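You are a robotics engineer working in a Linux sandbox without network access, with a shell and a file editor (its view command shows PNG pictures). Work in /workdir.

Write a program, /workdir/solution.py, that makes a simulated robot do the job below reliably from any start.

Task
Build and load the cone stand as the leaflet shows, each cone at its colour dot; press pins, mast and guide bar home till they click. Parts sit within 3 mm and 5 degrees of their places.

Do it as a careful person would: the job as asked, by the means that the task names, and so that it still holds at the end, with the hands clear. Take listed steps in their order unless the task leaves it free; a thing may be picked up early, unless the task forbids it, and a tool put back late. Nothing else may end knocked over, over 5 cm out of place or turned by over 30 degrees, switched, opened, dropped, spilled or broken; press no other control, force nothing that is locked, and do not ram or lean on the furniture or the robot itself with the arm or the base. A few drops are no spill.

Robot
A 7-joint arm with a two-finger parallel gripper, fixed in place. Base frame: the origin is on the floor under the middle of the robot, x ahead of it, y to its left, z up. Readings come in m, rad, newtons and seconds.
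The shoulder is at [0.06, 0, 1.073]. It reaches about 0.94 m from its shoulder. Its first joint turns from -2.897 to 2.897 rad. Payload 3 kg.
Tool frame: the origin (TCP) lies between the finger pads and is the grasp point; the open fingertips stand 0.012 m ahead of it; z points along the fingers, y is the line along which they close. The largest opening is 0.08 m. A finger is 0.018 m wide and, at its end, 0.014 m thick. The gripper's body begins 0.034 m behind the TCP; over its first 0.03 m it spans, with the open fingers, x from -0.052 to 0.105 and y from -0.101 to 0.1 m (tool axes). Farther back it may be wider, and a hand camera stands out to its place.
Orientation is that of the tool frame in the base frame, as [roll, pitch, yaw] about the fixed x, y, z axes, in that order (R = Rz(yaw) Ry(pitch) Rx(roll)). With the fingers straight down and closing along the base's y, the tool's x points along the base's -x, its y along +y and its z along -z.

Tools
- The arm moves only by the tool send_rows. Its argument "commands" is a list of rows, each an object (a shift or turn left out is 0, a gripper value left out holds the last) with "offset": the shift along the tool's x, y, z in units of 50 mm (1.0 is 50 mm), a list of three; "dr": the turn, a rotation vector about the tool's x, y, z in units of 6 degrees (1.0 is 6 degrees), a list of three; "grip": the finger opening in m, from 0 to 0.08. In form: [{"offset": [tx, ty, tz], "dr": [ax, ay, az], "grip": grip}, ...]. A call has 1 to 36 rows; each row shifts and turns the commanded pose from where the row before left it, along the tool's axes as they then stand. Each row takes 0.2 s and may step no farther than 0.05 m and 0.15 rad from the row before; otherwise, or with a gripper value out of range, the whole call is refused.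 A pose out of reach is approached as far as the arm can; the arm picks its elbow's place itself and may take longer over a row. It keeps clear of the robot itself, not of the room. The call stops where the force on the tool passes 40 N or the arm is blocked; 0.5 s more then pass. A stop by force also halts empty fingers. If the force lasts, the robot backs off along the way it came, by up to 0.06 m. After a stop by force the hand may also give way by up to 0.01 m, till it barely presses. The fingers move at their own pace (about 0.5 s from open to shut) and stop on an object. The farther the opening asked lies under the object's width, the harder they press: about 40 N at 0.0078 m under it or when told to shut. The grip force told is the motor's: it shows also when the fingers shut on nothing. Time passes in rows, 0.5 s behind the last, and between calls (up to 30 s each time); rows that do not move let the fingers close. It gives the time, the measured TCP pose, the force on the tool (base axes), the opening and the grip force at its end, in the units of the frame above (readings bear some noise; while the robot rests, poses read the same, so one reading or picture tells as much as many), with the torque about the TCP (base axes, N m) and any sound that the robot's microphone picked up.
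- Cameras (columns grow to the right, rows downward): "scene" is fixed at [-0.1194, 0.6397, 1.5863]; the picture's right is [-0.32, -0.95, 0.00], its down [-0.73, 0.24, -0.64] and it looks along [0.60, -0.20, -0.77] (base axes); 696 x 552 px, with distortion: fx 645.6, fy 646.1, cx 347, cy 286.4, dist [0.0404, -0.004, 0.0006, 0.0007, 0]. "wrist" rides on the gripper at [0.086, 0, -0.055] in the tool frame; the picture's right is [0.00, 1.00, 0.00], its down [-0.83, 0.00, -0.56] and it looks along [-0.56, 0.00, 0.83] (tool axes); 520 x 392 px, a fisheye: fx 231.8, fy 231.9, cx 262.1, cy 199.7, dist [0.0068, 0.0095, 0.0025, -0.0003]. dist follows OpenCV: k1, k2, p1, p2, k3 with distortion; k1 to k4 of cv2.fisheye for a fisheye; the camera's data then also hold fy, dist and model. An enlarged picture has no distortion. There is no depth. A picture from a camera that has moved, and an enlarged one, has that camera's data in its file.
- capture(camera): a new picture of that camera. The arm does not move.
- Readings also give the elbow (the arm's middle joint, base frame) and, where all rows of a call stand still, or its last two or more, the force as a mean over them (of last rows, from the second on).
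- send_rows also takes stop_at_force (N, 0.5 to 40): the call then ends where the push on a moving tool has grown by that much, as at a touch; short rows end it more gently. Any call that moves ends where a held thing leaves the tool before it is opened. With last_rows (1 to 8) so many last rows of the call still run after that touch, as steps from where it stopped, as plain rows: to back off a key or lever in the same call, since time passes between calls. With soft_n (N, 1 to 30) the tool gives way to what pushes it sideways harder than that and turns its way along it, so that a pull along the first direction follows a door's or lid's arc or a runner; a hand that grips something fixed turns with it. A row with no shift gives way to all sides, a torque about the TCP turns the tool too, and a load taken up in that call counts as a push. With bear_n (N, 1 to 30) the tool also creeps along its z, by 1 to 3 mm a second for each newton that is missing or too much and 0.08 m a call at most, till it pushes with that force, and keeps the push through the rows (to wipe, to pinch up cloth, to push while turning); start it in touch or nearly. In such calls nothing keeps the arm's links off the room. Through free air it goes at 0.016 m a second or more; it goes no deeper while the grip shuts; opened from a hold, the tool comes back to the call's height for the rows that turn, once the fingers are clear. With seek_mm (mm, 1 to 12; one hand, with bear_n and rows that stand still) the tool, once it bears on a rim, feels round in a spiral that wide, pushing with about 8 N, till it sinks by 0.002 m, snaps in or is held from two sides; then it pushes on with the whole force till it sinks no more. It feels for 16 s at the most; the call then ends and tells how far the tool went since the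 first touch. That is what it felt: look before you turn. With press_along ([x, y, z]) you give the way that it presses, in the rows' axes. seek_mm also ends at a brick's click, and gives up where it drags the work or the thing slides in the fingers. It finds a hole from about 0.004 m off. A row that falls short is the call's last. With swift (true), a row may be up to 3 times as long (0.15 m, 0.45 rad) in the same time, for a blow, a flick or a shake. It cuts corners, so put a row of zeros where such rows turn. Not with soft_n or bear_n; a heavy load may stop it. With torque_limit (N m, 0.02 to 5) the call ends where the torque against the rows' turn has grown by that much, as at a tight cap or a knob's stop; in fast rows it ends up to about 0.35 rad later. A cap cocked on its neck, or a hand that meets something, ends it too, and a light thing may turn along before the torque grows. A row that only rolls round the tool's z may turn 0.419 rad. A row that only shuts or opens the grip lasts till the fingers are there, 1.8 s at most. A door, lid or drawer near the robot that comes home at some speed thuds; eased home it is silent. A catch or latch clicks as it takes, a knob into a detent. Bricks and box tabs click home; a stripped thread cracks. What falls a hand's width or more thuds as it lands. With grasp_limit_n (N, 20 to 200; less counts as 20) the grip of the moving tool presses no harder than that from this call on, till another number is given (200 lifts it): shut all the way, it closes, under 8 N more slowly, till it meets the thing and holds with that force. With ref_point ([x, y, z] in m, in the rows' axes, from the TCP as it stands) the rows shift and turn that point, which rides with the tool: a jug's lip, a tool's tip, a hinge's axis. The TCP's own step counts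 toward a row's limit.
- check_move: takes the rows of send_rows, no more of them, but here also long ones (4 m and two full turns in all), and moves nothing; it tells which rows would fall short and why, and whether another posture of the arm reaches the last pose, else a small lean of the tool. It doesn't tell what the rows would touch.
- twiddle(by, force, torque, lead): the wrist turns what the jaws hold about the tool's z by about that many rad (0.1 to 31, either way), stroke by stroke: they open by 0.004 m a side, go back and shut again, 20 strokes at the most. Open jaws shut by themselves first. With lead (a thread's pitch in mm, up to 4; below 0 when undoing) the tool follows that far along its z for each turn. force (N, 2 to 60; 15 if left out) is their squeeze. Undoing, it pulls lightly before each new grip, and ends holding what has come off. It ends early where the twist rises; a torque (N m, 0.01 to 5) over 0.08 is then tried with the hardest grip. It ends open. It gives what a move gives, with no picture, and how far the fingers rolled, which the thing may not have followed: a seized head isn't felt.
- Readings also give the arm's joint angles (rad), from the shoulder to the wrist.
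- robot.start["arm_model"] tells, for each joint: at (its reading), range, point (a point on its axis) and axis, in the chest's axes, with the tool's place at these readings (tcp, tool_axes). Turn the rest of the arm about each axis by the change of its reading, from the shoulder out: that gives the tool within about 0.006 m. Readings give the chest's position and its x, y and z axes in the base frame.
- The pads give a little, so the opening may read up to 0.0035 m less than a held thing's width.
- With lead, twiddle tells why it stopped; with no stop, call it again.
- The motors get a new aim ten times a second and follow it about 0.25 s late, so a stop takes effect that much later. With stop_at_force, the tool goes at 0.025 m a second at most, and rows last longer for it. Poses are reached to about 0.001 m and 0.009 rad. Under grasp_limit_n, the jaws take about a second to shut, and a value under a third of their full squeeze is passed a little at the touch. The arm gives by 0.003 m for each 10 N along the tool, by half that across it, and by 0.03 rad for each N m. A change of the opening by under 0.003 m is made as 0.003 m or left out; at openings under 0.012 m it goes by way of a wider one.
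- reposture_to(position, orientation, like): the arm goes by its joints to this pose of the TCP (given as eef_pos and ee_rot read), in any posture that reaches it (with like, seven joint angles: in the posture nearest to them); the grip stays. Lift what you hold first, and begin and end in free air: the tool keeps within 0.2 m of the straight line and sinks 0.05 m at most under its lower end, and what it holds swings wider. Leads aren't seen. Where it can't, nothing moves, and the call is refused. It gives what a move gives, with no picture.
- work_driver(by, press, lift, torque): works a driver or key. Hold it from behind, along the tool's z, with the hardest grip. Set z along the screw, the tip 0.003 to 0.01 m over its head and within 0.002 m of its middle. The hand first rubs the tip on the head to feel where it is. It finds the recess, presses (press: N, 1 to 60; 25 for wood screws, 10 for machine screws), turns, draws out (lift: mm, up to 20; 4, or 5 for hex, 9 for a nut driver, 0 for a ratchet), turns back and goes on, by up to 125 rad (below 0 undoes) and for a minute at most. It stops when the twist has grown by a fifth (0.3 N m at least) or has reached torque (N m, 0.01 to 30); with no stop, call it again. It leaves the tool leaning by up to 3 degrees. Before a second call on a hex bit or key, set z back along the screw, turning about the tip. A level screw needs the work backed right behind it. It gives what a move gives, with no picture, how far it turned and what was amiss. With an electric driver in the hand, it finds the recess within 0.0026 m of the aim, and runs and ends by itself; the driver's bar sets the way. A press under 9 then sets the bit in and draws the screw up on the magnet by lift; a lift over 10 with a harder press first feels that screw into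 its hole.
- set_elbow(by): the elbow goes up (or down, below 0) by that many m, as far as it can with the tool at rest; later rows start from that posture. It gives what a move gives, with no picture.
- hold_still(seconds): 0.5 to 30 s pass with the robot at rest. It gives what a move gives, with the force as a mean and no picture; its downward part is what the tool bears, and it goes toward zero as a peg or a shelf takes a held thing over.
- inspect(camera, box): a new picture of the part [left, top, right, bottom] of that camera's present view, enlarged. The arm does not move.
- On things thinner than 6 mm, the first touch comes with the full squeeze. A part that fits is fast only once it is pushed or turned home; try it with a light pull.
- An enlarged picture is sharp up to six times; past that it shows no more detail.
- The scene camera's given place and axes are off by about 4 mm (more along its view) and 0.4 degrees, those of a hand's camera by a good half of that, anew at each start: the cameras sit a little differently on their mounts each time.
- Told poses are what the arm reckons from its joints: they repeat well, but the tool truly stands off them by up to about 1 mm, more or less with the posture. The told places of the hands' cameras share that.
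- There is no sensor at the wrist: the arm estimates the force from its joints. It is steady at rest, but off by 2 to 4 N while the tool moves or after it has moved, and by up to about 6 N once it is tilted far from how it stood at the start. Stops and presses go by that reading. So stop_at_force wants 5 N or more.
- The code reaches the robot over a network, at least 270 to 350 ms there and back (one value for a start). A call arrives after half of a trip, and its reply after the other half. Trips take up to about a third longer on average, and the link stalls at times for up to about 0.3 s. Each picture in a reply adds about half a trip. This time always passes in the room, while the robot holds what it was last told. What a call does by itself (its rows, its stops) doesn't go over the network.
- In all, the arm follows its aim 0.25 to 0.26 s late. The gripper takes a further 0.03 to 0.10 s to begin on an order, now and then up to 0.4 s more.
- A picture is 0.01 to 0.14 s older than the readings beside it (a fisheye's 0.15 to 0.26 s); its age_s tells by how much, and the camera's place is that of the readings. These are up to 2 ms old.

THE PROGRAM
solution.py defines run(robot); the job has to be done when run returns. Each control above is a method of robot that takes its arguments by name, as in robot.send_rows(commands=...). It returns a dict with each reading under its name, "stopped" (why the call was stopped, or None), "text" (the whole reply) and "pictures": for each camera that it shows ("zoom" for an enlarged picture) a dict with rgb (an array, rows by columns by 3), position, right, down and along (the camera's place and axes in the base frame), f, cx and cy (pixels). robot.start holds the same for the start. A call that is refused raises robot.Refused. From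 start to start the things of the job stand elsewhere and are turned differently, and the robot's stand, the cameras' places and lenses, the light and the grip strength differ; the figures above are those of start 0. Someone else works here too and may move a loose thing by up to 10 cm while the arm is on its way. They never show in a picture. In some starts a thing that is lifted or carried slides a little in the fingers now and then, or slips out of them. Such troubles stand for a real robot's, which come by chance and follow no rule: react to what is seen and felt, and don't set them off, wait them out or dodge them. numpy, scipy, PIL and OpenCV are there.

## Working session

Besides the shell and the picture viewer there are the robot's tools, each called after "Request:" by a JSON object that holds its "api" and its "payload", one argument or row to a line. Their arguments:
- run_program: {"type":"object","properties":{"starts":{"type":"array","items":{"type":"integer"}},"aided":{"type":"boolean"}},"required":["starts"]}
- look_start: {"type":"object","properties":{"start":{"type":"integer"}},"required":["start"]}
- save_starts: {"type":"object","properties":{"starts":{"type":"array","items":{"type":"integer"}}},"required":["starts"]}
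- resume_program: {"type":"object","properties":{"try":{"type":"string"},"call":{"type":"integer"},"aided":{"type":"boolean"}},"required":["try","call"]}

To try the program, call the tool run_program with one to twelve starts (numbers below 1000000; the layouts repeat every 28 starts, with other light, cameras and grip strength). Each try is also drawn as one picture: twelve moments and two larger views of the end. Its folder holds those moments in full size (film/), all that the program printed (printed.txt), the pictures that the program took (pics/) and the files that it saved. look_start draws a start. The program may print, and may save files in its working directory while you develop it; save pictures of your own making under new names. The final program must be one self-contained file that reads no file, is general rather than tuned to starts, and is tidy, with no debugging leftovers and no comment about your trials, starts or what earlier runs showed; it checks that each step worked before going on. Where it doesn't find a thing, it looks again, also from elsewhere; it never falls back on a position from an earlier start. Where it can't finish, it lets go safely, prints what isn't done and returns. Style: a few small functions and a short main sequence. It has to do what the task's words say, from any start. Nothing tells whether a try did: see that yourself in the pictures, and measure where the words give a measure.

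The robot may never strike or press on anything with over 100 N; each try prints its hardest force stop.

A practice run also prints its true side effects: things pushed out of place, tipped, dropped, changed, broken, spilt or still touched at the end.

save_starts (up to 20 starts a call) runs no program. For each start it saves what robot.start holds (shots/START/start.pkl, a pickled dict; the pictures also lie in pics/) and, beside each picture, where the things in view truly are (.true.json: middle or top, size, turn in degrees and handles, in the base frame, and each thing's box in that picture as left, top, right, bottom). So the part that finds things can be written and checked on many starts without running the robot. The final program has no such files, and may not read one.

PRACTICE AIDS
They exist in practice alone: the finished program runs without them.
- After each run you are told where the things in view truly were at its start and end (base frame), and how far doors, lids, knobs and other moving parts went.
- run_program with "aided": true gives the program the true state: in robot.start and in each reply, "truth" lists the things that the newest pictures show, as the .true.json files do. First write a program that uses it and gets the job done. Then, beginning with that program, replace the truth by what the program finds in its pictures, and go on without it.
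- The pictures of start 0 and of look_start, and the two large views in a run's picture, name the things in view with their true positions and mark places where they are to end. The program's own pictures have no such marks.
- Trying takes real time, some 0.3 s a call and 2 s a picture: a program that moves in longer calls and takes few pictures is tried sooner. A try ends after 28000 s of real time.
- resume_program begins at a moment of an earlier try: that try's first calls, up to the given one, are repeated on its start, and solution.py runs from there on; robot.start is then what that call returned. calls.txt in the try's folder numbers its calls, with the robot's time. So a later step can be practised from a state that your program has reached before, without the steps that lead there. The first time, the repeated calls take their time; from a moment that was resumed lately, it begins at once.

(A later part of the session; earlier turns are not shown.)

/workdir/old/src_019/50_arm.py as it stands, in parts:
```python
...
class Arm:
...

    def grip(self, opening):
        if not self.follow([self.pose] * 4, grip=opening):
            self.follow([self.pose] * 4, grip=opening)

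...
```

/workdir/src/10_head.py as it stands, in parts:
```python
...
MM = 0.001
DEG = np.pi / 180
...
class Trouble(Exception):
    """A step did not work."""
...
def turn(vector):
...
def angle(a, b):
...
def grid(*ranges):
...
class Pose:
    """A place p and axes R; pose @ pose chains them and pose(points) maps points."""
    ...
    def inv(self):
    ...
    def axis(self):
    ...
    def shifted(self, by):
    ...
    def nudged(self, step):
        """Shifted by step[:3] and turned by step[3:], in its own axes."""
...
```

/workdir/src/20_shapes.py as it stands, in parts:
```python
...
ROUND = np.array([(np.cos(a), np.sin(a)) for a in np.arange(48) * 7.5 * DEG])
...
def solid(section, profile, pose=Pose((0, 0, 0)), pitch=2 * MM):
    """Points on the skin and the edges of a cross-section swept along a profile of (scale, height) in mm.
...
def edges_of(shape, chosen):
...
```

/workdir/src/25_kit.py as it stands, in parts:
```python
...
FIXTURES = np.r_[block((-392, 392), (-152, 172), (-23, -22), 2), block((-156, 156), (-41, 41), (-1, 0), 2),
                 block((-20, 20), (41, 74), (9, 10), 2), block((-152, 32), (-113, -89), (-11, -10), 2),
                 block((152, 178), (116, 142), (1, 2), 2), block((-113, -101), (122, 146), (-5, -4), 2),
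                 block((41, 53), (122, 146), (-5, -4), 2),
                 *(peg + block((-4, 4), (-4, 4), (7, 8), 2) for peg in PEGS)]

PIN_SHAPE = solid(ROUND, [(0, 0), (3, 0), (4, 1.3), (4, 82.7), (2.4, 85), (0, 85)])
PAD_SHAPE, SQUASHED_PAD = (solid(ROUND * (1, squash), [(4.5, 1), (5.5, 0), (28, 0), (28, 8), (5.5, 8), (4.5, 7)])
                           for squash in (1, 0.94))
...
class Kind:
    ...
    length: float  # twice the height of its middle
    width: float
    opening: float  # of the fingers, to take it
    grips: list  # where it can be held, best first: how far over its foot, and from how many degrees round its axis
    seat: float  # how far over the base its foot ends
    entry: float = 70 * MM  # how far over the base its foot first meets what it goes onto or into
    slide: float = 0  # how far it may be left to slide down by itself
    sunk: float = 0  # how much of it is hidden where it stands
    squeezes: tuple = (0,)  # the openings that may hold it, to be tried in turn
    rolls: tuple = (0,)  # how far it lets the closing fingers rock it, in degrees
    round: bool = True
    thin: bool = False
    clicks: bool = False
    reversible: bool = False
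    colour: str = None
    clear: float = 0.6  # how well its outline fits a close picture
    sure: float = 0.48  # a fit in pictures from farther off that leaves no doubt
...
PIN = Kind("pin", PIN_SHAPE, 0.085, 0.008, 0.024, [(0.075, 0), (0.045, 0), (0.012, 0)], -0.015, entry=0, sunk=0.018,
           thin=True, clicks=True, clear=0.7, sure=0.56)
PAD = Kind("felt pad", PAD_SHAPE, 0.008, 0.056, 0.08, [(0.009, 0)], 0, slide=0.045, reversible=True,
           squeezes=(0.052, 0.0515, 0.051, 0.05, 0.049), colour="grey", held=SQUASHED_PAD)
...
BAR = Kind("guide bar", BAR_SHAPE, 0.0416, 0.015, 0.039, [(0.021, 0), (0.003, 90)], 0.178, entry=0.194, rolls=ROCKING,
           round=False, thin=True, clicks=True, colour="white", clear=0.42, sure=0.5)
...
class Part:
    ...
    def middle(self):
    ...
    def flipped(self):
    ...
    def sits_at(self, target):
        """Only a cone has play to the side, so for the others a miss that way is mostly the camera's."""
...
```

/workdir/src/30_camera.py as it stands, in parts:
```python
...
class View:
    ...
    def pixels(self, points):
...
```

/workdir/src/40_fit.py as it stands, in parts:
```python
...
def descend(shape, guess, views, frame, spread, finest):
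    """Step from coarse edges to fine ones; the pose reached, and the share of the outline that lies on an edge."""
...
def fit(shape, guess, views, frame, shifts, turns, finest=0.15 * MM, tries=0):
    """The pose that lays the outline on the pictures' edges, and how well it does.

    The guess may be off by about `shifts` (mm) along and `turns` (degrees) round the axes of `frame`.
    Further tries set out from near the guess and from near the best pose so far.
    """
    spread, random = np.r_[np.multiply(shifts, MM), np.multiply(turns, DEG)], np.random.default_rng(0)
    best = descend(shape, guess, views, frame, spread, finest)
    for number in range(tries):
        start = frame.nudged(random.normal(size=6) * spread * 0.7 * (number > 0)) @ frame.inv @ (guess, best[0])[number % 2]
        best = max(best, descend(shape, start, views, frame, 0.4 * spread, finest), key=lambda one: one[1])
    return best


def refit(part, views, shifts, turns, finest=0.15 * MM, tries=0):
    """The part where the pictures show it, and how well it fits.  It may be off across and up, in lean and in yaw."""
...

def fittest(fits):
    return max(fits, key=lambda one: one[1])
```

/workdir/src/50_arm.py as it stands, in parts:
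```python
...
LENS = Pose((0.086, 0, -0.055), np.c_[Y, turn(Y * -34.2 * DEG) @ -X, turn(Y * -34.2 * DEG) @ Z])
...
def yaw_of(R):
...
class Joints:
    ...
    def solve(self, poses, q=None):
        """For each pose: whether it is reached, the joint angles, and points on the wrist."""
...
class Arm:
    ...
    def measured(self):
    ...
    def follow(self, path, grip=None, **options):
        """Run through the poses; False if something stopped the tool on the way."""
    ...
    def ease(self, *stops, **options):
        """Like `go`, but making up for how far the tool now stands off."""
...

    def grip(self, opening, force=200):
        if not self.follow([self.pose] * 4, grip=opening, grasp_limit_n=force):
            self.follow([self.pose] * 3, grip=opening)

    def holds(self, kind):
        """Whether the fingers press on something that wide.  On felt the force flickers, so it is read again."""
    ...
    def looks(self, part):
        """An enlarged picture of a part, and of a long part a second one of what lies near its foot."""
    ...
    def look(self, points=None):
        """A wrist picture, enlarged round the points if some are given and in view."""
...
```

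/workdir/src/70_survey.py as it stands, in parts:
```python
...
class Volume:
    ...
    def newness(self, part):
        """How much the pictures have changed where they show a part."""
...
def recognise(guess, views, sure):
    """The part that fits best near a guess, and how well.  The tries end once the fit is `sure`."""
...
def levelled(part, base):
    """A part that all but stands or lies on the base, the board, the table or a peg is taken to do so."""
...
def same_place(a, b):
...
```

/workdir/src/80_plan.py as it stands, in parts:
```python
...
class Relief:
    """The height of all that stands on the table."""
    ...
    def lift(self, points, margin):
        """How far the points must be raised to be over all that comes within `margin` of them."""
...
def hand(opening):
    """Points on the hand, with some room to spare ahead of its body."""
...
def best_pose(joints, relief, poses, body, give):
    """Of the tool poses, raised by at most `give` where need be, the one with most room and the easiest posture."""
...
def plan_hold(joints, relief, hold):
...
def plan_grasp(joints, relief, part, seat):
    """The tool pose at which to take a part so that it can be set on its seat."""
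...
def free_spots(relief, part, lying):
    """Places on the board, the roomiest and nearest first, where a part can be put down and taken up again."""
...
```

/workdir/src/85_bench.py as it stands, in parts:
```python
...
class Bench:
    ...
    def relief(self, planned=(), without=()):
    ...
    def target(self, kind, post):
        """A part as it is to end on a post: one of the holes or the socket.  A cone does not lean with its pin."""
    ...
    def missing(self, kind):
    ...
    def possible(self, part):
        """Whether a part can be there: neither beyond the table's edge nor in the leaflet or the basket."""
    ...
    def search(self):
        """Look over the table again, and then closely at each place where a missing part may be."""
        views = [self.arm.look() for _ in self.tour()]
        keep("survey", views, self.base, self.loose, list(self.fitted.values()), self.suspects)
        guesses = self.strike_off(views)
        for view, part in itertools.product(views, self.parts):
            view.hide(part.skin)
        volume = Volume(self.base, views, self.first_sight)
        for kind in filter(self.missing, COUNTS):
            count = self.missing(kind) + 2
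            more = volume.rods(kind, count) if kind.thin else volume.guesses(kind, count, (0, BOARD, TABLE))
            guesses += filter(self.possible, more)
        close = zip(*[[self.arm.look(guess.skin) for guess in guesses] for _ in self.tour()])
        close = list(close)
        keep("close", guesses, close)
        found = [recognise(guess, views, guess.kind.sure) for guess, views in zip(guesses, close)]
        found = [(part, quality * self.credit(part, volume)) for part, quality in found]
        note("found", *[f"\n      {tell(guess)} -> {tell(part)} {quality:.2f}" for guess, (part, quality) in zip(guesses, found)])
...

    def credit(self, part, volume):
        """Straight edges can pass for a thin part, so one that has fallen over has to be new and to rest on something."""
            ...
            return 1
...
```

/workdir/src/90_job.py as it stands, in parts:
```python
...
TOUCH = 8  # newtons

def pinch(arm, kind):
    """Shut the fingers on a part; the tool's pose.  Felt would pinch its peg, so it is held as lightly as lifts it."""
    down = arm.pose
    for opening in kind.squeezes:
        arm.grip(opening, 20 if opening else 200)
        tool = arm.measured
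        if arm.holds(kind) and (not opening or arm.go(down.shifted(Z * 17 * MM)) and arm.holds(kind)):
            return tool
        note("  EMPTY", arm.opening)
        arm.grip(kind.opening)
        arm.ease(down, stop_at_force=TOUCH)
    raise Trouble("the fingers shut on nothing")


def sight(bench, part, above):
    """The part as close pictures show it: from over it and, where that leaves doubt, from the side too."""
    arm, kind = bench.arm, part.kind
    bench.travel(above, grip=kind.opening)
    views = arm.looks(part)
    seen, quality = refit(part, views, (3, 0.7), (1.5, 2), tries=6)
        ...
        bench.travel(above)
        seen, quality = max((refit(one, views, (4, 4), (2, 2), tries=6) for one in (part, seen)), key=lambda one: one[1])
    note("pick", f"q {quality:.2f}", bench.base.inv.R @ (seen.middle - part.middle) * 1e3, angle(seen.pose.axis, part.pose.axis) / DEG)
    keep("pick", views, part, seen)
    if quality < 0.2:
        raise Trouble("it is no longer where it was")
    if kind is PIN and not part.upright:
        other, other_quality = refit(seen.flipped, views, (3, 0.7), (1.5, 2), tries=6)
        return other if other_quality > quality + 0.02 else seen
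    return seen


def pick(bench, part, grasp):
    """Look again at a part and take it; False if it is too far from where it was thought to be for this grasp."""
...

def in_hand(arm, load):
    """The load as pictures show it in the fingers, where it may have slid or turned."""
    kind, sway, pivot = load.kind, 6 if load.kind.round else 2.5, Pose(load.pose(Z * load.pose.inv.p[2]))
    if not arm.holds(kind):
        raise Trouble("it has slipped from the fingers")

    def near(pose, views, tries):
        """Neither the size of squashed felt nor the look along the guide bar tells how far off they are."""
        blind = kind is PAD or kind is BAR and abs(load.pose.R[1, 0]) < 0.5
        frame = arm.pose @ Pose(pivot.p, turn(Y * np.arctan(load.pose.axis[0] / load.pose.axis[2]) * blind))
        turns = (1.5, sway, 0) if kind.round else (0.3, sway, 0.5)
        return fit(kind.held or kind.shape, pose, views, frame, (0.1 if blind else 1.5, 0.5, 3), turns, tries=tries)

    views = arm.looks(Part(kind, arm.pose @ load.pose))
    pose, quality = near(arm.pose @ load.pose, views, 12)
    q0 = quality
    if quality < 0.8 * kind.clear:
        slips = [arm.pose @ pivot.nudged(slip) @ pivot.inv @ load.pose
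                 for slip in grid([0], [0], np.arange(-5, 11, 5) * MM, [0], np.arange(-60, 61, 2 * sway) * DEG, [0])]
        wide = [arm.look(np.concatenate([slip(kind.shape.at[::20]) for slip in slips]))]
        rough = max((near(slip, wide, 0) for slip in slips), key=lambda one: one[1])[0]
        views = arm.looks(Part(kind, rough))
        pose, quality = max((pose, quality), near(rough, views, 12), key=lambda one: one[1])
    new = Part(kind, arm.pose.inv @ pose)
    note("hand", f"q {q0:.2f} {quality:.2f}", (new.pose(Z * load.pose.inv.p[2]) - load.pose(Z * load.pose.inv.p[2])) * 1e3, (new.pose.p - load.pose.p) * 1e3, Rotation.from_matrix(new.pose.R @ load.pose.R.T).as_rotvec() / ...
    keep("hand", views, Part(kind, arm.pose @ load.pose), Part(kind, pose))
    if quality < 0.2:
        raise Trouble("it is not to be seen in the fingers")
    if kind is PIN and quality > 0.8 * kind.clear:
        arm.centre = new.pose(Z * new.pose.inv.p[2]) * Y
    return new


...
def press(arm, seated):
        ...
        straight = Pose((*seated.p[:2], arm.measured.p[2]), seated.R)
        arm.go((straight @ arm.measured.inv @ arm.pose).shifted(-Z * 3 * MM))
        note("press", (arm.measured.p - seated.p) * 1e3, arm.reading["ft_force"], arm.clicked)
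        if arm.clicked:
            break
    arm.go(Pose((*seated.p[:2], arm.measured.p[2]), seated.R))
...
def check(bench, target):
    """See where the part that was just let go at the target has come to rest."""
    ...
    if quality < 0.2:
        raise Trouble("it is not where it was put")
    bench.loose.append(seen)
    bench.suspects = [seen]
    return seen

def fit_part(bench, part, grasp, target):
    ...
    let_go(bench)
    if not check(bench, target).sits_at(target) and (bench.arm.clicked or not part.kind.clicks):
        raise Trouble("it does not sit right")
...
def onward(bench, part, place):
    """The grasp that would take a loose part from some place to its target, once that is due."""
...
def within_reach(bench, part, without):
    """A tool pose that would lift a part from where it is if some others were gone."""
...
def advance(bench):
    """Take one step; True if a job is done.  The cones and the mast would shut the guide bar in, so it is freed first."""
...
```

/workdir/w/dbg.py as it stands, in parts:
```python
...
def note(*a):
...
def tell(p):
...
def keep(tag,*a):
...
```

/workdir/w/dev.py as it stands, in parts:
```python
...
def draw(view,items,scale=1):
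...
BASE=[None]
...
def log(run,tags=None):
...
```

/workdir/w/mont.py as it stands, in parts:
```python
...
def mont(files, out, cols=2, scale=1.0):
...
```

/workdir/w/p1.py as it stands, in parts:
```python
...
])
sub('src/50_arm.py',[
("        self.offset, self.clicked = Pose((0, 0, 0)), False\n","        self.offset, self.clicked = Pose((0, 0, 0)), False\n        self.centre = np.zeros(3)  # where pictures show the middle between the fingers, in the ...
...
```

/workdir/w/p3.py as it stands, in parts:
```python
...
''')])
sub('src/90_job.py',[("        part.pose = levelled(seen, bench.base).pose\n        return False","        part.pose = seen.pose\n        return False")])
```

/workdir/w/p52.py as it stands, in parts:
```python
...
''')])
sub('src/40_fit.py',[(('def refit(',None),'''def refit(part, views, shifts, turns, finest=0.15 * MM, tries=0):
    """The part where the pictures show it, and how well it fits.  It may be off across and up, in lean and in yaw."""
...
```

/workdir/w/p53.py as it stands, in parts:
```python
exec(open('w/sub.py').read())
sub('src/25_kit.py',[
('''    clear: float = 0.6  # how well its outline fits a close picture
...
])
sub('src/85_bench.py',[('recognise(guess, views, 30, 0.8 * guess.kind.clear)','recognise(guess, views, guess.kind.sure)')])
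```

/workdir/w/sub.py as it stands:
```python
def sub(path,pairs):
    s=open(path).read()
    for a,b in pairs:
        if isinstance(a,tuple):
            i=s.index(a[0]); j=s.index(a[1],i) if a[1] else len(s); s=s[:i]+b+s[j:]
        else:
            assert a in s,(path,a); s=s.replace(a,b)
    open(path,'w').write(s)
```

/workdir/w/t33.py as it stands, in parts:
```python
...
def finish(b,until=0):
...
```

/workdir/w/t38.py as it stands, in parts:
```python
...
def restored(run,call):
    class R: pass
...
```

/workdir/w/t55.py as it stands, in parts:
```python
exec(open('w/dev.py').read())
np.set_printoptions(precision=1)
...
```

```bash
cd /workdir && cat > w/p54.py <<'EOF'
exec(open('w/sub.py').read())
sub('src/40_fit.py',[('''def fittest(fits):
    return max(fits, key=lambda one: one[1])
''','''def fittest(fits):
    return max(fits, key=lambda one: one[1])


def end_for_end(part, views):
    """A pin has to go in by its blunt end, and only the outline of its ends tells which that is."""
    def quality(pin):
        heights = pin.pose(PIN_SHAPE.at)[:, 2] - pin.middle[2]
        ends = edges_of(PIN_SHAPE, (np.abs(PIN_SHAPE.at[:, 2] - PIN.length / 2) > 0.038) & (heights > -0.035))
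        return fit(ends, pin.pose, views, Pose(pin.middle, pin.pose.R), (0.3, 0.3, 0.7), (0.3, 0.3, 0), tries=4)[1]

    return max((part, part.flipped), key=quality) if part.kind is PIN else part
'''),
('best = max(best, descend(shape, start, views, frame, 0.4 * spread, finest), key=lambda one: one[1])','best = fittest([best, descend(shape, start, views, frame, 0.4 * spread, finest)])')])
sub('src/85_bench.py',[
(('        found = [recognise(guess','    def credit'),'''        found = [(*recognise(guess, views, guess.kind.sure), views) for guess, views in zip(guesses, close)]
        found = [(self.trust(part, quality, volume), end_for_end(part, views)) for part, quality, views in found]
        note("found", *[f"\\n      {tell(guess)} -> {tell(part)} {quality:.2f}" for guess, (quality, part) in zip(guesses, found)])
        for trust, part in sorted(found, key=lambda one: -one[0]):
            known = any(same_place(part, other) for other in self.parts)
            if trust > 0.3 * part.kind.clear and self.missing(part.kind) and self.possible(part) and not known:
                self.loose.append(levelled(part, self.base))

'''),
(('    def credit',None),'''    def trust(self, part, quality, volume):
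        """Any straight edge can pass for a thin part: the bar has to fit well, a fallen rod to be new and rest on something."""
        if part.kind is BAR:
            return quality - 0.22
        if not part.kind.thin or abs(part.pose.axis[2]) > 0.995:
            return quality
        buried = Relief(self.base, self.base(FIXTURES)).lift(part.middle[None], 0) > 2 * MM
        resting = not buried and self.relief().lift(part.core, 0) > -part.kind.width - MM
        return 1.2 * quality * volume.newness(part) * resting


''')])
sub('src/25_kit.py',[('    squeezes: tuple = (0,)  # the openings that may hold it, to be tried in turn','    squeezes: tuple = ()  # if it is soft, the openings that may hold it, to be tried in turn')])
sub('src/90_job.py',[
(('def pinch(','def sight('),'''def pinch(arm, kind):
    """Shut the fingers on a part; the tool's pose.  Felt would pinch its peg, so it is held lightly and lifted at once."""
    down, tool, up = arm.pose, arm.measured, arm.pose.shifted(Z * 17 * MM)
    for opening in kind.squeezes:
        if not arm.follow([arm.pose, arm.pose, up, up], grip=opening, grasp_limit_n=20):
            arm.go(up, grip=opening)
        if arm.holds(kind):
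            return tool
        note("  EMPTY", arm.opening)
        arm.grip(kind.opening)
        arm.ease(down, stop_at_force=TOUCH)
    if not kind.squeezes:
        arm.grip(0)
    if not arm.holds(kind):
        raise Trouble("the fingers shut on nothing")
    return arm.measured


'''),
('''        seen, quality = max((refit(one, views, (4, 4), (2, 2), tries=6) for one in (part, seen)), key=lambda one: one[1])
''','''        guesses = [part, recognise(seen, views, kind.sure)[0] if kind is BAR else seen]
        seen, quality = fittest(refit(guess, views, (4, 4), (2, 2), tries=6) for guess in guesses)
'''),
(('    if kind is PIN and not part.upright:','    return seen\n\n\ndef pick'),''),
(('def in_hand(','    new = Part(kind, arm.pose.inv @ pose)'),'''def in_hand(arm, load):
    """The load as pictures show it in the fingers, where it may have slid or turned."""
    kind, sway, pivot = load.kind, 6 if load.kind.round else 2.5, Pose(load.pose(Z * load.pose.inv.p[2]))
    if not arm.holds(kind):
        raise Trouble("it has slipped from the fingers")

    def near(pose, views, sway, tries):
        """Neither the size of squashed felt nor the look along the guide bar tells how far off they are."""
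        blind = kind is PAD or kind is BAR and abs(load.pose.R[1, 0]) < 0.5
        frame = arm.pose @ Pose(pivot.p, turn(Y * np.arctan(load.pose.axis[0] / load.pose.axis[2]) * blind))
        turns = (1.5, sway, 0) if kind.round else (0.3, sway, 0.5)
        return fit(kind.held or kind.shape, pose, views, frame, (0.1 if blind else 1.5, 0.5, 3), turns, tries=tries)

    def closely(pose):
        """A turn about the grip is hard to see, so it is only believed if it fits clearly better than a slide."""
        views, grip = arm.looks(Part(kind, pose)), load.pose.inv(pivot.p)
        keep("hand", views, Part(kind, arm.pose @ load.pose), Part(kind, pose))
        slid = near(Pose(pose(grip), arm.pose.R @ load.pose.R) @ Pose(-grip), views, 0.4, 8)
        turned = near(pose, views, sway, 8)
        return turned if turned[1] > slid[1] + 0.05 else slid

    pose, quality = closely(arm.pose @ load.pose)
    q0 = quality
    if quality < 0.8 * kind.clear:
        steps, tilts = np.arange(-10, 11, 5) * MM, np.arange(-60, 61, 2 * sway) * DEG
        slips = [arm.pose @ pivot.nudged(slip) @ pivot.inv @ load.pose
                 for slip in np.r_[grid(steps, [0], steps, [0], [0], [0]), grid([0], [0], steps[1:], [0], tilts, [0])]]
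        wide = [arm.look(np.concatenate([slip(kind.shape.at[::20]) for slip in slips]))]
        pose, quality = fittest([(pose, quality), closely(fittest(near(slip, wide, sway, 0) for slip in slips)[0])])
'''),
('''    keep("hand", views, Part(kind, arm.pose @ load.pose), Part(kind, pose))
    if quality < 0.2:''','''    if quality < 0.2:'''),
('''        arm.go((straight @ arm.measured.inv @ arm.pose).shifted(-Z * 3 * MM))
''','''        gave = arm.go((straight @ arm.measured.inv @ arm.pose).shifted(-Z * 3 * MM))
'''),
('''        if arm.clicked:
            break''','''        if arm.clicked or not gave:
            break'''),
('''        raise Trouble("it is not where it was put")
''','''        raise Trouble("it is not where it was put")
    if target.planted and not bench.arm.clicked:
        seen = end_for_end(seen, views)
'''),
('''    if not check(bench, target).sits_at(target) and (bench.arm.clicked or not part.kind.clicks):''','''    if not check(bench, target).sits_at(target) and (bench.arm.clicked or not part.kind.clicks):'''),
])
sub('src/50_arm.py',[('''    def grip(self, opening, force=200):
        if not self.follow([self.pose] * 4, grip=opening, grasp_limit_n=force):''','''    def grip(self, opening):
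        if not self.follow([self.pose] * 4, grip=opening, grasp_limit_n=200):''')])
EOF
python3 w/p54.py && cat > w/t57.py <<'EOF'
exec(open('w/t38.py').read())
LY={r:Part(BAR,Pose(p,R)) for r,n,p,R in pickle.load(open('w/lyingbar.pkl','rb'))}
def go(b,name):
    LOG.clear(); t0=time.time(); print(name,finish(b),'%.0fs'%(time.time()-t0),*['\n    '+l for l in LOG],flush=True)
b=restored('037_start122',358)
p=[p for p in b.loose if p.kind is PIN][0]; p.pose=p.flipped.pose; b.arm.clicked=False; print(tell(p)); go(b,'pin')
for run,call,close in (('037_start113',261,261),('037_start118',474,474),('037_start119',391,391)):
    b=restored(run,call); b.loose=[p for p in b.loose if p.kind is not BAR]
    t,n,G,C=[x for x in log(run,['close']) if x[1]==close][0]
    i={261:2,474:0,391:2}[close]; p,q=recognise(G[i],C[i],0.5); b.loose.append(levelled(p,b.base)); print(tell(p),q); go(b,run)
EOF
python3 w/t57.py
```

```text
pin(117,2,28|177^-91)
pin FAIL pin it is not in sight and within reach 1s
guid(-24,186,-19|113^-170) 0.630574135247762
037_start113 FAIL guide bar it is not in sight and within reach 41s 
    red(-355,161,33|0^10)->red(117,-0,63|0^0) c6.1 yaw111 tilt50 up0 | yaw180 tilt50 up0
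guid(-31,125,2|89^-0) 0.642597488092212
037_start118 ok 5s 
    guid(-31,125,2|89^-0)->guid(210,-30,-14|90^45) c4.5 yaw90 tilt9 up9 | yaw135 tilt10 up0 
    guid(210,-30,-14|90^45)->guid(-0,58,199|0^-0) c8.4 yaw-45 tilt50 up12 | yaw-90 tilt40 up0
guid(-32,159,-16|100^-0) 0.6788897897414808
037_start119 FAIL purple cone the arm has no clear way there 3s
```

```bash
cd /workdir && cat > w/t58.py <<'EOF'
exec(open('w/t38.py').read())
import traceback
b=restored('037_start122',358)
p=[p for p in b.loose if p.kind is PIN][0]; p.pose=p.flipped.pose; b.arm.clicked=False; print(tell(p))
J=b.arm.joints; rel=b.relief()
print(within_reach(b,p,[]) is not None)
room=b.relief([],[p])
for spot in itertools.islice(free_spots(room,p,True),20):
    H=holds(p,spot)
    print(tell(spot),round(onward(b,p,spot).cost,1),round(plan_grasp(J,rel,p,spot).cost,1))
print([(round(h.cost,1),round(plan_hold(J,rel,h).cost,1),round(h.tool.p[2],3)) for h in H])
S=[]
for run,call,close in (('037_start113',261,261),('037_start118',474,474),('037_start119',391,391)):
    b=restored(run,call); b.loose=[p for p in b.loose if p.kind is not BAR]
    t,n,G,C=[x for x in log(run,['close']) if x[1]==close][0]
    i={261:2,474:0,391:2}[close]; p,q=recognise(G[i],C[i],0.5); p=levelled(p,b.base); S.append((run,call,p.pose.p,p.pose.R)); b.loose.append(p)
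pickle.dump(S,open('w/fallen.pkl','wb'))
print(b.base.inv(b.arm.pose.p),*map(tell,b.loose))
try:
    while b.jobs: advance(b)
except Trouble: print(traceback.format_exc()[-900:],LOG)
EOF
python3 w/t58.py
```

```text
pin(117,2,28|177^-91)
True
pin(330,-30,-18|90^-0) 5.4 inf
pin(-330,-90,-18|90^-135) 5.5 inf
[(np.float64(3.1), inf, np.float64(0.075)), (np.float64(3.1), inf, np.float64(0.075)), (np.float64(3.1), inf, np.float64(0.075)), (np.float64(3.1), inf, np.float64(0.075)), (np.float64(3.4), inf, np.float64(0.075)), (np.float64(3.4), inf, np.float64(0.075)), (np.float64(3.5), inf, np.float64(0.075)), (np.float64(3.5), inf, np.float64(0.075)), (np.float64(5.1), inf, np.float64(0.045)), (np.float64(5.1), np.float64(1.5), np.float64(0.012)), (np.float64(5.1), np.float64(4.3), np.float64(0.045)), (np.float64(5.1), np.float64(1.3), np.float64(0.012)), (np.float64(5.1), np.float64(3.8), np.float64(0.045)), (np.float64(5.1), np.float64(1.5), np.float64(0.012)), (np.float64(5.1), np.float64(4.5), np.float64(0.045)), (np.float64(5.1), np.float64(1.2), np.float64(0.012)), (np.float64(5.4), inf, np.float64(0.045)), (np.float64(5.4), np.float64(1.6), np.float64(0.012)), (np.float64(5.4), np.float64(4.9), np.float64(0.045)), (np.float64(5.4), np.float64(1.3), np.float64(0.012)), (np.float64(5.5), inf, np.float64(0.045)), (np.float64(5.5), np.float64(1.1), np.float64(0.012)), (np.float64(5.5), inf, np.float64(0.045)), (np.float64(5.5), np.float64(1.2), np.float64(0.012))]
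[0.1445 0.0217 0.2529] purp(-373,-87,33|0^65) yell(-309,151,33|0^-151) teal(-254,-13,33|0^-105) red(-378,37,33|0^-147) mast(166,129,83|0^141) guid(-32,159,-15|100^-0)
asy(bar)]):
           ~~~~~~~~^^^^^^^^^^^^^^^^^^^^^^^^^^^^^^^^^^^^^^^^^^^^^^^^^^^^^^^^^^^^^^^^^^^^^^^^^^
  File "/workdir/src/90_job.py", line 320, in make_way
    return any(set_aside(bench, part) for part in parts if part not in stuck) or any(dig_out(bench, part) for part in stuck)
           ~~~^^^^^^^^^^^^^^^^^^^^^^^^^^^^^^^^^^^^^^^^^^^^^^^^^^^^^^^^^^^^^^^
  File "/workdir/src/90_job.py", line 320, in <genexpr>
    return any(set_aside(bench, part) for part in parts if part not in stuck) or any(dig_out(bench, part) for part in stuck)
               ~~~~~~~~~^^^^^^^^^^^^^
  File "/workdir/src/90_job.py", line 262, in set_aside
    move_part(bench, part, grasp, spot)
    ~~~~~~~~~^^^^^^^^^^^^^^^^^^^^^^^^^^
  File "<string>", line 12, in fake
  File "/workdir/src/80_plan.py", line 153, in route
    raise Trouble("the arm has no clear way there")
Trouble: the arm has no clear way there
 []
```

```bash
cd /workdir && cat > w/t59.py <<'EOF'
exec(open('w/dev.py').read())
import os
# (run, tag, call, logged orientation is right)
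L=[('037_start122','pick',181,0),('037_start122','hand',188,0),('037_start122','hand',192,0),('037_start122','check',198,0),('037_start122','pick',203,1),('037_start122','hand',208,1),('037_start122','pick',238,0),('037_start122','hand',246,0),('037_start122','pick',314,1),('037_start122','pick',320,0),('037_start122','hand',328,0),
('037_start118','pick',124,0),('037_start118','pick',163,0),('037_start118','pick',207,1),('037_start118','hand',214,1),('037_start118','check',220,1),('037_start118','pick',227,1),('037_start118','hand',233,1),('035_start66','pick',93,1),('035_start66','hand',98,1),
('019_start39','pick',380,1),('019_start40','pick',221,1),('019_start40','pick',352,1),('019_start40','pick',366,1),('019_start40','pick',400,1)]
D=[]
for run in dict.fromkeys(l[0] for l in L):
    for t,n,vs,a,b in log(run,['pick','hand','check']):
        for l in L:
            if l[:3]==(run,t,n): D.append((l,vs,b if l[3] else b.flipped))
ims=[]
for l,vs,p in D:
    if l[1]=='hand' or l[0]!='037_start122' and l[2] not in (124,227): continue
    v=vs[0]
    for z in (0.001,0.084):
        c=v.pixels(p.pose(Z*z)); s=np.linalg.norm(v.pixels(p.pose(Z*z)+v.pose.R[:,0]*0.009)-c)
        M=np.array([[100/s,0,100-c[0]*100/s],[0,100/s,100-c[1]*100/s]])
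        im=cv2.warpAffine(v.rgb[...,::-1],M,(200,200),flags=cv2.INTER_CUBIC); cv2.putText(im,f'{l[2]} {"foot" if z<0.01 else "tip"} {s/9:.1f}',(3,14),0,0.5,(0,255,255),1); ims.append(im)
for l,vs,p in D:
    if l[1]!='hand': continue
    v=vs[0]; tool=v.told@LENS.inv; z=0.001 if tool.inv(p.pose.p)@tool.inv(p.pose.p)>0.002 else 0.084
    c=v.pixels(p.pose(Z*z)); s=np.linalg.norm(v.pixels(p.pose(Z*z)+v.pose.R[:,0]*0.009)-c)
    M=np.array([[100/s,0,100-c[0]*100/s],[0,100/s,100-c[1]*100/s]])
    im=cv2.warpAffine(v.rgb[...,::-1],M,(200,200),flags=cv2.INTER_CUBIC); cv2.putText(im,f'H{l[2]} {"foot" if z<0.01 else "tip"} {s/9:.1f}',(3,14),0,0.5,(0,255,255),1); ims.append(im)
mont(ims,'w/a.png',8,1)
EOF
python3 w/t59.py
```

```text
(no output)
```

View /workdir/w/a.png

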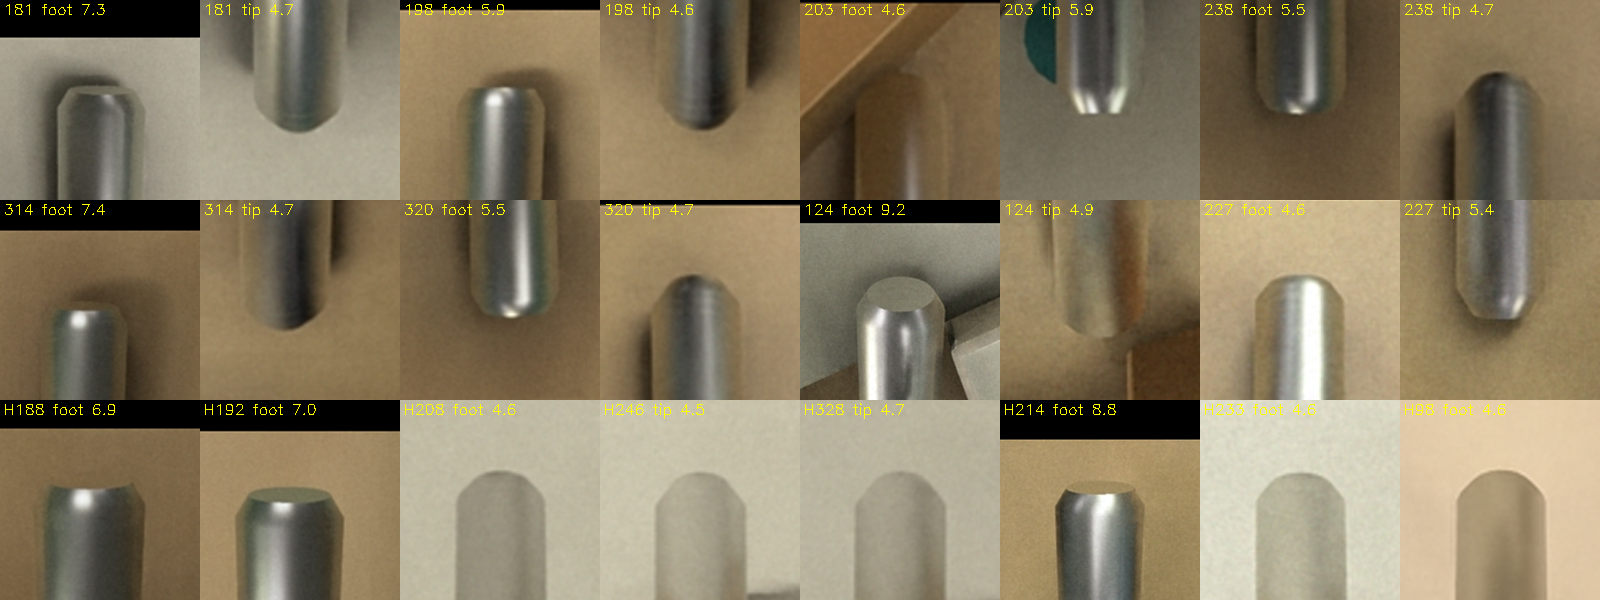

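```bash
cd /workdir && cat > w/t60.py <<'EOF'
exec(open('w/t59.py').read().split('ims=[]')[0])
def ends(fr,fh,tr,th,L=4,pitch=0.5):
    return (solid(ROUND,[(0,0),(fr,0),(4,fh),(4,L),(4,L+1)],pitch=pitch*MM),solid(ROUND,[(4,85-L-1),(4,85-L),(4,85-th),(tr,85-th+th),(0,85)],pitch=pitch*MM))
def test(p,vs,E,fine):
    out=[]
    for one in (p,p.flipped):
        out.append([fit(S,one.pose,vs,Pose(one.pose(Z*z),one.pose.R),(0.4,0.4,1),(0,0,0),fine*MM,tries=3)[1] for S,z in zip(E,(0,0.085))])
    return out[0][0]-out[1][1],out[0][1]-out[1][0]
V=[(ends(3,1.3,2.4,2.3),0.15),(ends(3,1.3,2.4,2.3),0.08),(ends(2.9,1.5,2.4,2.5),0.1),(ends(3,1.3,2.4,2.3,3),0.1)]
for l,vs,p in D:
    print(l[0][-3:],*l[1:3],*['   %3d %3d'%tuple(np.multiply(test(p,vs,E,f),100)) for E,f in V],flush=True)
EOF
python3 w/t60.py
```

```text
122 pick 181     -8   1     -1   7     13   5     -3   6
122 hand 188    -16 -13    -10 -14     -6  -7    -13 -14
122 hand 192     -8  -7    -10  -8     -6  -2    -11  -7
122 check 198     -6   7     -5  11      7   5     -5  11
122 pick 203      0  23     -1  20      0  14     -3  21
122 hand 208      0   9     -3  12      5   5     -3  11
122 pick 238     -6  17      0  18     11   7      0  19
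122 hand 246      8  17      6  15     -2  10      8  18
122 pick 314    -10  -6     -8   3      3   2     -9   1
122 pick 320     -8  17     -4  22      5   8     -5  22
122 hand 328    -11  15    -12  13     -6   7    -13  14
118 pick 124      4  -2     12   0     25   0     11  -1
118 pick 163      4   0     11   0     24   1      8   0
118 pick 207     -3   1      0   1     11  -1      0   1
118 hand 214      0   0      5   0     19   0      5   0
118 check 220     -9   1     -6   5     -2   3     -8   3
118 pick 227      4  28      5  25     18  14      6  27
118 hand 233     -2  -3      0   2     10  12     -1   0
t66 pick 93     -1  28     -1  26      3  17     -1  26
t66 hand 98      2  15     -1  16      5   8      0  16
t39 pick 380      1  22      0  18      0  14      1  22
t40 pick 221      2  13      2  16      0   9      1  16
t40 pick 352      0  22      0  18      0  16     -1  20
t40 pick 366      1  18      1  19      1  13      2  18
t40 pick 400      4  14      4   8      0   9      5  11
```

```bash
cd /workdir && cat > w/t61.py <<'EOF'
exec(open('w/t60.py').read().split('V=[')[0])
for run in ('036_start61','036_start95'):
    D+=[((run,t,n),vs,b) for t,n,vs,a,b in list(log(run,['pick','hand']))[:4]]
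which=int(sys.argv[1]); z=(0,0.085)[which]
for r in ((2.5,2.65,2.8,2.95),(2.1,2.25,2.4,2.55))[which]:
    row=[]
    for h in ((1.0,1.2,1.4,1.6,1.9),(1.7,2.0,2.3,2.6,3))[which]:
        S=ends(r,h,r,h,pitch=1)[which]
        row.append(np.mean([fit(S,p.pose,vs,Pose(p.pose(Z*z),p.pose.R),(0.4,0.4,1),(0,0,0),0.1*MM,tries=2)[1] for l,vs,p in D]))
    print(which,r,np.round(row,3),flush=True)
EOF
python3 w/t61.py 0 > w/o1.txt & python3 w/t61.py 1 > w/o2.txt; wait; cat w/o1.txt w/o2.txt
```

```text
0 2.5 [0.243 0.263 0.271 0.271 0.269]
0 2.65 [0.246 0.271 0.274 0.277 0.303]
0 2.8 [0.269 0.278 0.28  0.311 0.31 ]
0 2.95 [0.274 0.282 0.314 0.315 0.317]
1 2.1 [0.241 0.249 0.272 0.31  0.299]
1 2.25 [0.264 0.298 0.303 0.343 0.326]
1 2.4 [0.292 0.332 0.381 0.38  0.362]
1 2.55 [0.323 0.38  0.381 0.375 0.366]
```

```bash
cd /workdir && cat > w/t62.py <<'EOF'
exec(open('w/t60.py').read().split('V=[')[0])
V=eval(sys.argv[1])
for a in V:
    E=ends(*a[:5],pitch=1); M=np.array([test(p,vs,E,a[5]) for l,vs,p in D]); print(a,np.round(M.sum(1)*100).astype(int).tolist(),flush=True)
EOF
python3 w/t62.py "[(3,1.5,2.4,2.5,4,0.1),(3,1.5,2.4,2.5,4,0.15),(2.9,1.5,2.4,2.5,4,0.1),(2.9,1.5,2.4,2.5,3,0.1),(2.9,1.5,2.4,2.5,4,0.06)]" > w/o1.txt & python3 w/t62.py "[(2.9,1.5,2.4,2.4,4,0.15),(2.85,1.5,2.4,2.5,4,0.1),(2.9,1.6,2.45,2.4,4,0.1),(3,1.7,2.45,2.4,4,0.1),(2.8,1.4,2.4,2.5,4,0.1)]" > w/o2.txt; wait; cat w/o1.txt w/o2.txt
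```

```text
(3, 1.5, 2.4, 2.5, 4, 0.1) [13, 17, -9, 9, 13, 11, 16, 4, 1, 12, 0, 27, 26, 9, 17, -2, 30, 23, 19, 10, 19, 14, 18, 19, 8]
(3, 1.5, 2.4, 2.5, 4, 0.15) [9, 22, -8, 7, 15, 6, 11, 2, 0, 5, 1, 23, 23, 8, 10, -4, 27, 19, 19, 8, 19, 7, 16, 18, 10]
(2.9, 1.5, 2.4, 2.5, 4, 0.1) [15, 17, -8, 11, 12, 11, 15, 4, 2, 12, 0, 25, 24, 9, 18, 0, 28, 21, 17, 10, 16, 13, 16, 17, 7]
(2.9, 1.5, 2.4, 2.5, 3, 0.1) [13, 17, -7, 12, 12, 11, 15, 5, 1, 12, 0, 25, 25, 9, 18, -1, 28, 21, 17, 10, 16, 14, 14, 18, 7]
(2.9, 1.5, 2.4, 2.5, 4, 0.06) [18, 12, -10, 10, 10, 13, 15, 3, 6, 10, -1, 23, 24, 6, 16, 4, 24, 24, 15, 13, 12, 14, 13, 16, 6]
(2.9, 1.5, 2.4, 2.4, 4, 0.15) [11, 22, -7, 8, 12, 7, 10, 2, 1, 6, 2, 21, 22, 8, 11, -2, 24, 17, 18, 8, 13, 6, 14, 17, 10]
(2.85, 1.5, 2.4, 2.5, 4, 0.1) [3, -26, -19, 8, 14, 10, 13, 15, -4, 10, -1, 14, 13, 3, 9, -5, 27, 4, 19, 14, 18, 15, 18, 20, 14]
(2.9, 1.6, 2.45, 2.4, 4, 0.1) [13, 18, -5, 10, 13, 11, 14, 3, 1, 11, 0, 23, 22, 8, 16, 0, 26, 21, 18, 10, 20, 14, 15, 19, 9]
(3, 1.7, 2.45, 2.4, 4, 0.1) [11, 18, 18, 8, 14, 6, 15, 1, 0, 10, -1, 26, 24, 8, 16, -2, 28, 21, 18, 10, 23, 12, 17, 21, 8]
(2.8, 1.4, 2.4, 2.5, 4, 0.1) [6, -23, -18, 9, 14, 11, 14, 17, -4, 12, 0, 13, 13, 3, 7, -3, 28, 3, 19, 14, 17, 14, 17, 20, 5]
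```

```bash
cd /workdir && cat > w/p55.py <<'EOF'
exec(open('w/sub.py').read())
sub('src/25_kit.py',[('''PIN_SHAPE = solid(ROUND, [(0, 0), (3, 0), (4, 1.3), (4, 82.7), (2.4, 85), (0, 85)])
''','''PIN_SHAPE = solid(ROUND, [(0, 0), (3, 0), (4, 1.5), (4, 82.5), (2.4, 85), (0, 85)])
PIN_ENDS = (solid(ROUND, [(0, 0), (3, 0), (4, 1.5), (4, 4), (4, 5)], pitch=MM),
            solid(ROUND, [(4, 80), (4, 81), (4, 82.5), (2.4, 85), (0, 85)], pitch=MM))
''')])
sub('src/40_fit.py',[(('def end_for_end(',None),'''def end_for_end(part, views):
    """A pin has to go in by its blunt end, and only the outlines of its ends tell which that is."""
    def quality(pin):
        return sum(fit(end, pin.pose, views, pin.pose, (0.4, 0.4, 1), (0, 0, 0), 0.1 * MM, 3)[1] for end in PIN_ENDS)

    return part.flipped if part.kind is PIN and quality(part.flipped) > quality(part) + 0.03 else part


''')])
sub('src/90_job.py',[('''        raise Trouble("it is no longer where it was")
    return seen''','''        raise Trouble("it is no longer where it was")
    return seen if part.upright else end_for_end(seen, views)''')])
EOF
python3 w/p55.py; cat > w/t63.py <<'EOF'
exec(open('w/dev.py').read())
def margin(p,views):
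    q=lambda pin: sum(fit(end, pin.pose, views, pin.pose, (0.4, 0.4, 1), (0, 0, 0), 0.1 * MM, 3)[1] for end in PIN_ENDS)
    return round(100*(q(p)-q(p.flipped)))
if sys.argv[1]=='a':
  for run in ('036_start114','036_start85','037_start118','037_start116','037_start122'):
    print(run,*['%d:%d'%(n,margin(b,vs)) for t,n,vs,a,b in log(run,['check']) if a.kind is PIN and a.upright],flush=True)
  for run in ('036_start114','036_start85'):
    print(run,*['%s %.2f'%(t,refit(b,vs,(1,1),(1,1),tries=3)[1]) for t,n,vs,a,b in log(run,['pick','hand']) if a.kind is PIN and a.upright],flush=True)
else:
  for run in ('019_start40','035_start66','035_start86','037_start118','037_start122'):
    base=next(log(run,['survey']))[3]; BASE[0]=base
    for t,n,G,C in log(run,['close']):
        for g,vs in zip(G,C):
            if g.kind is PIN and n<340 and not g.upright:
                p,q=recognise(g,vs,0.56)
                if q>0.45: print(run,n,tell(p),'%.2f'%q,margin(p,vs),flush=True)
EOF
python3 w/t63.py a > w/o1.txt & python3 w/t63.py b > w/o2.txt; wait; cat w/o1.txt w/o2.txt
```

```text
036_start114 97:26 116:27 191:28 210:27
036_start85 37:26 56:26 75:23 92:26
037_start118 36:26 55:24 71:26 238:14 254:22
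037_start116 39:25 57:31 73:28 89:29
037_start122 39:24 56:24 214:13 233:29 336:-17 358:-29 383:-26 405:-29 430:-28 452:-27 476:-29 501:-27 523:-28 547:-28 570:-28 595:-27 662:-28 684:-27 709:-28 734:-26 756:-27 781:-29 804:-27 826:-28 851:-26 876:-29
036_start114 pick 0.69 pick 0.68 hand 0.67 pick 0.72 hand 0.68 pick 0.73 pick 0.73 hand 0.64 pick 0.72 hand 0.61
036_start85 pick 0.69 hand 0.65 pick 0.69 hand 0.65 pick 0.69 hand 0.64 pick 0.69 hand 0.67
019_start40 74 pin(-68,-159,-22|77^91) 0.54 -8
019_start40 130 pin(-118,3,38|176^-82) 0.65 -20
019_start40 219 pin(94,-22,4|90^40) 0.70 19
019_start40 285 pin(4,-0,16|69^-180) 0.65 15
035_start66 91 pin(-46,-53,-1|66^62) 0.57 20
035_start86 113 pin(39,1,39|178^-83) 0.60 -2
035_start86 178 pin(117,1,27|2^72) 0.72 16
037_start118 119 pin(38,74,-7|73^-113) 0.57 -13
037_start118 158 pin(38,74,-6|107^67) 0.58 14
037_start118 158 pin(38,74,-6|107^67) 0.58 14
037_start118 197 pin(38,74,-6|107^67) 0.57 5
037_start118 197 pin(38,74,-6|73^-113) 0.56 -5
037_start122 106 pin(12,-58,-4|70^46) 0.57 14
037_start122 176 pin(12,-58,-4|70^46) 0.57 13
037_start122 176 pin(36,-2,2|90^-148) 0.59 4
037_start122 176 pin(12,-58,-4|68^46) 0.56 12
037_start122 176 pin(12,-58,-4|110^-134) 0.57 -12
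```

```bash
cd /workdir && cat > w/t64.py <<'EOF'
exec(open('w/t38.py').read())
for run,call,p,R in pickle.load(open('w/fallen.pkl','rb')):
    b=restored(run,call); b.loose=[x for x in b.loose if x.kind is not BAR]; p=Part(BAR,Pose(p,R)); b.loose.append(p)
    J=b.arm.joints; rel=b.relief(); print(run,tell(p),b.base.inv.R@p.pose.axis,'dist',np.linalg.norm(p.middle[:2]-J.points[0][:2]))
    for h in holds(p,p):
        poses=[h.end.pose@s@h.tool for s in BAR.spins]
        for pose in poses:
            if pose.axis[2]<-0.45:
                rise=rel.lift(pose(hand(BAR.opening)),4*MM)+2*MM
                ok=J.solve([pose.shifted(Z*u) for u in (0,0.05,0.1)])[0]
                if rise<h.give+4*MM: print('  h%.0f tilt%.0f yaw%.0f rise %.0f/%.0f'%(h.tool.p[2]*1e3,angle(pose.axis,-Z)/DEG,yaw_of((b.base.inv@pose).R)/DEG,rise*1e3,h.give*1e3),ok.astype(int),round(h.cost,1),round(best_pose(J,rel,[pose],hand(BAR.opening),h.give).cost,1))
EOF
python3 w/t64.py | awk '/start/{n=0} n++<16'
```

```text
037_start113 guid(-24,186,-21|113^-170) [-0.1676  0.9044 -0.3925] dist 0.8322678006987083
  h3 tilt4 yaw100 rise 13/11 [0 0 0] 2.0 inf
  h3 tilt7 yaw100 rise 12/12 [0 1 1] 2.1 inf
  h3 tilt13 yaw100 rise 11/12 [0 0 0] 2.3 inf
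  h3 tilt17 yaw-80 rise 11/13 [1 1 1] 2.5 2.3
  h3 tilt17 yaw100 rise 14/13 [1 1 1] 2.5 inf
  h3 tilt23 yaw100 rise 10/13 [0 0 0] 2.9 inf
  h3 tilt27 yaw-80 rise 10/13 [1 1 1] 3.2 2.3
  h3 tilt15 yaw102 rise 13/12 [0 0 0] 3.5 inf
  h3 tilt18 yaw97 rise 13/12 [0 0 0] 3.5 inf
  h3 tilt21 yaw-78 rise 16/13 [1 1 1] 3.7 inf
  h3 tilt18 yaw-83 rise 16/13 [1 1 1] 3.7 inf
  h3 tilt18 yaw97 rise 16/13 [1 1 1] 3.7 inf
  h3 tilt24 yaw103 rise 12/13 [0 0 0] 4.1 inf
  h3 tilt26 yaw96 rise 15/13 [0 0 0] 4.1 inf
  h3 tilt37 yaw-80 rise 10/14 [1 1 1] 4.2 inf
037_start118 guid(-31,125,2|89^-0) [-0.0015 -0.9999  0.0129] dist 0.6811288426427331
  h3 tilt9 yaw90 rise 9/12 [1 1 1] 2.1 1.9
  h3 tilt9 yaw-90 rise 9/12 [1 1 1] 2.1 2.3
  h3 tilt19 yaw90 rise 11/13 [1 1 1] 2.6 2.0
  h3 tilt19 yaw-90 rise 7/13 [1 1 1] 2.6 2.1
  h3 tilt21 yaw90 rise 16/13 [1 1 1] 2.7 inf
  h3 tilt21 yaw-90 rise 16/13 [1 1 1] 2.7 inf
  h3 tilt14 yaw88 rise 10/12 [1 1 1] 3.4 2.0
  h3 tilt14 yaw92 rise 11/12 [1 1 1] 3.4 2.0
  h3 tilt14 yaw-88 rise 11/12 [1 1 1] 3.4 2.5
  h3 tilt14 yaw-92 rise 10/12 [1 1 1] 3.4 2.4
  h3 tilt29 yaw-90 rise 8/14 [1 1 1] 3.4 2.7
  h3 tilt31 yaw90 rise 15/14 [0 0 0] 3.5 inf
  h3 tilt22 yaw87 rise 12/13 [1 1 1] 3.9 2.1
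  h3 tilt22 yaw93 rise 11/13 [1 1 1] 3.9 2.0
  h3 tilt22 yaw-87 rise 11/13 [1 1 1] 3.9 2.6
037_start119 guid(-32,159,-15|100^-0) [-0.0071 -0.9857 -0.1681] dist 0.7621680230324795
  h3 tilt10 yaw90 rise 13/12 [1 1 1] 2.2 inf
  h3 tilt10 yaw-90 rise 13/12 [1 1 1] 2.2 inf
  h3 tilt10 yaw90 rise 15/12 [0 0 0] 2.2 inf
  h3 tilt10 yaw-90 rise 15/12 [0 0 0] 2.2 inf
  h3 tilt20 yaw-90 rise 7/13 [1 1 1] 2.6 2.1
  h3 tilt20 yaw90 rise 14/13 [0 0 0] 2.7 inf
  h3 tilt14 yaw88 rise 12/12 [1 1 1] 3.4 2.1
  h3 tilt14 yaw91 rise 14/12 [1 1 1] 3.4 inf
  h3 tilt14 yaw-89 rise 14/12 [1 1 1] 3.4 inf
  h3 tilt14 yaw-92 rise 12/12 [1 1 1] 3.4 2.5
  h3 tilt30 yaw-90 rise 7/14 [1 1 1] 3.4 inf
  h3 tilt30 yaw90 rise 12/14 [0 0 0] 3.5 inf
  h3 tilt22 yaw86 rise 12/13 [1 1 1] 3.9 2.1
  h3 tilt22 yaw-87 rise 12/13 [1 1 1] 3.9 2.2
  h3 tilt22 yaw-94 rise 12/13 [1 1 1] 3.9 2.4
```

```bash
cd /workdir && ls runs/037_start113 runs/037_start113/film | head -30; cat > w/t65.py <<'EOF'
exec(open('w/dev.py').read())
ims=[]
for (run,call,p,R),i in zip(pickle.load(open('w/fallen.pkl','rb')),(2,0,2)):
    t,n,G,C=[x for x in log(run,['close']) if x[1]==call][0]
    ims+=[draw(C[i][k],[(BAR.shape,Pose(p,R))]) for k in (0,2,5)]
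mont(ims,'w/a.png',3,1)
EOF
python3 w/t65.py
```

```text
runs/037_start113:
calls.txt
film
film.png
log.pkl
notes.txt
pics
printed.txt
solution.py

runs/037_start113/film:
00_0s.png
01_47s.png
02_93s.png
03_134s.png
04_190s.png
05_266s.png
06_414s.png
07_625s.png
08_775s.png
09_909s.png
10_1141s.png
11_1302s.png
```

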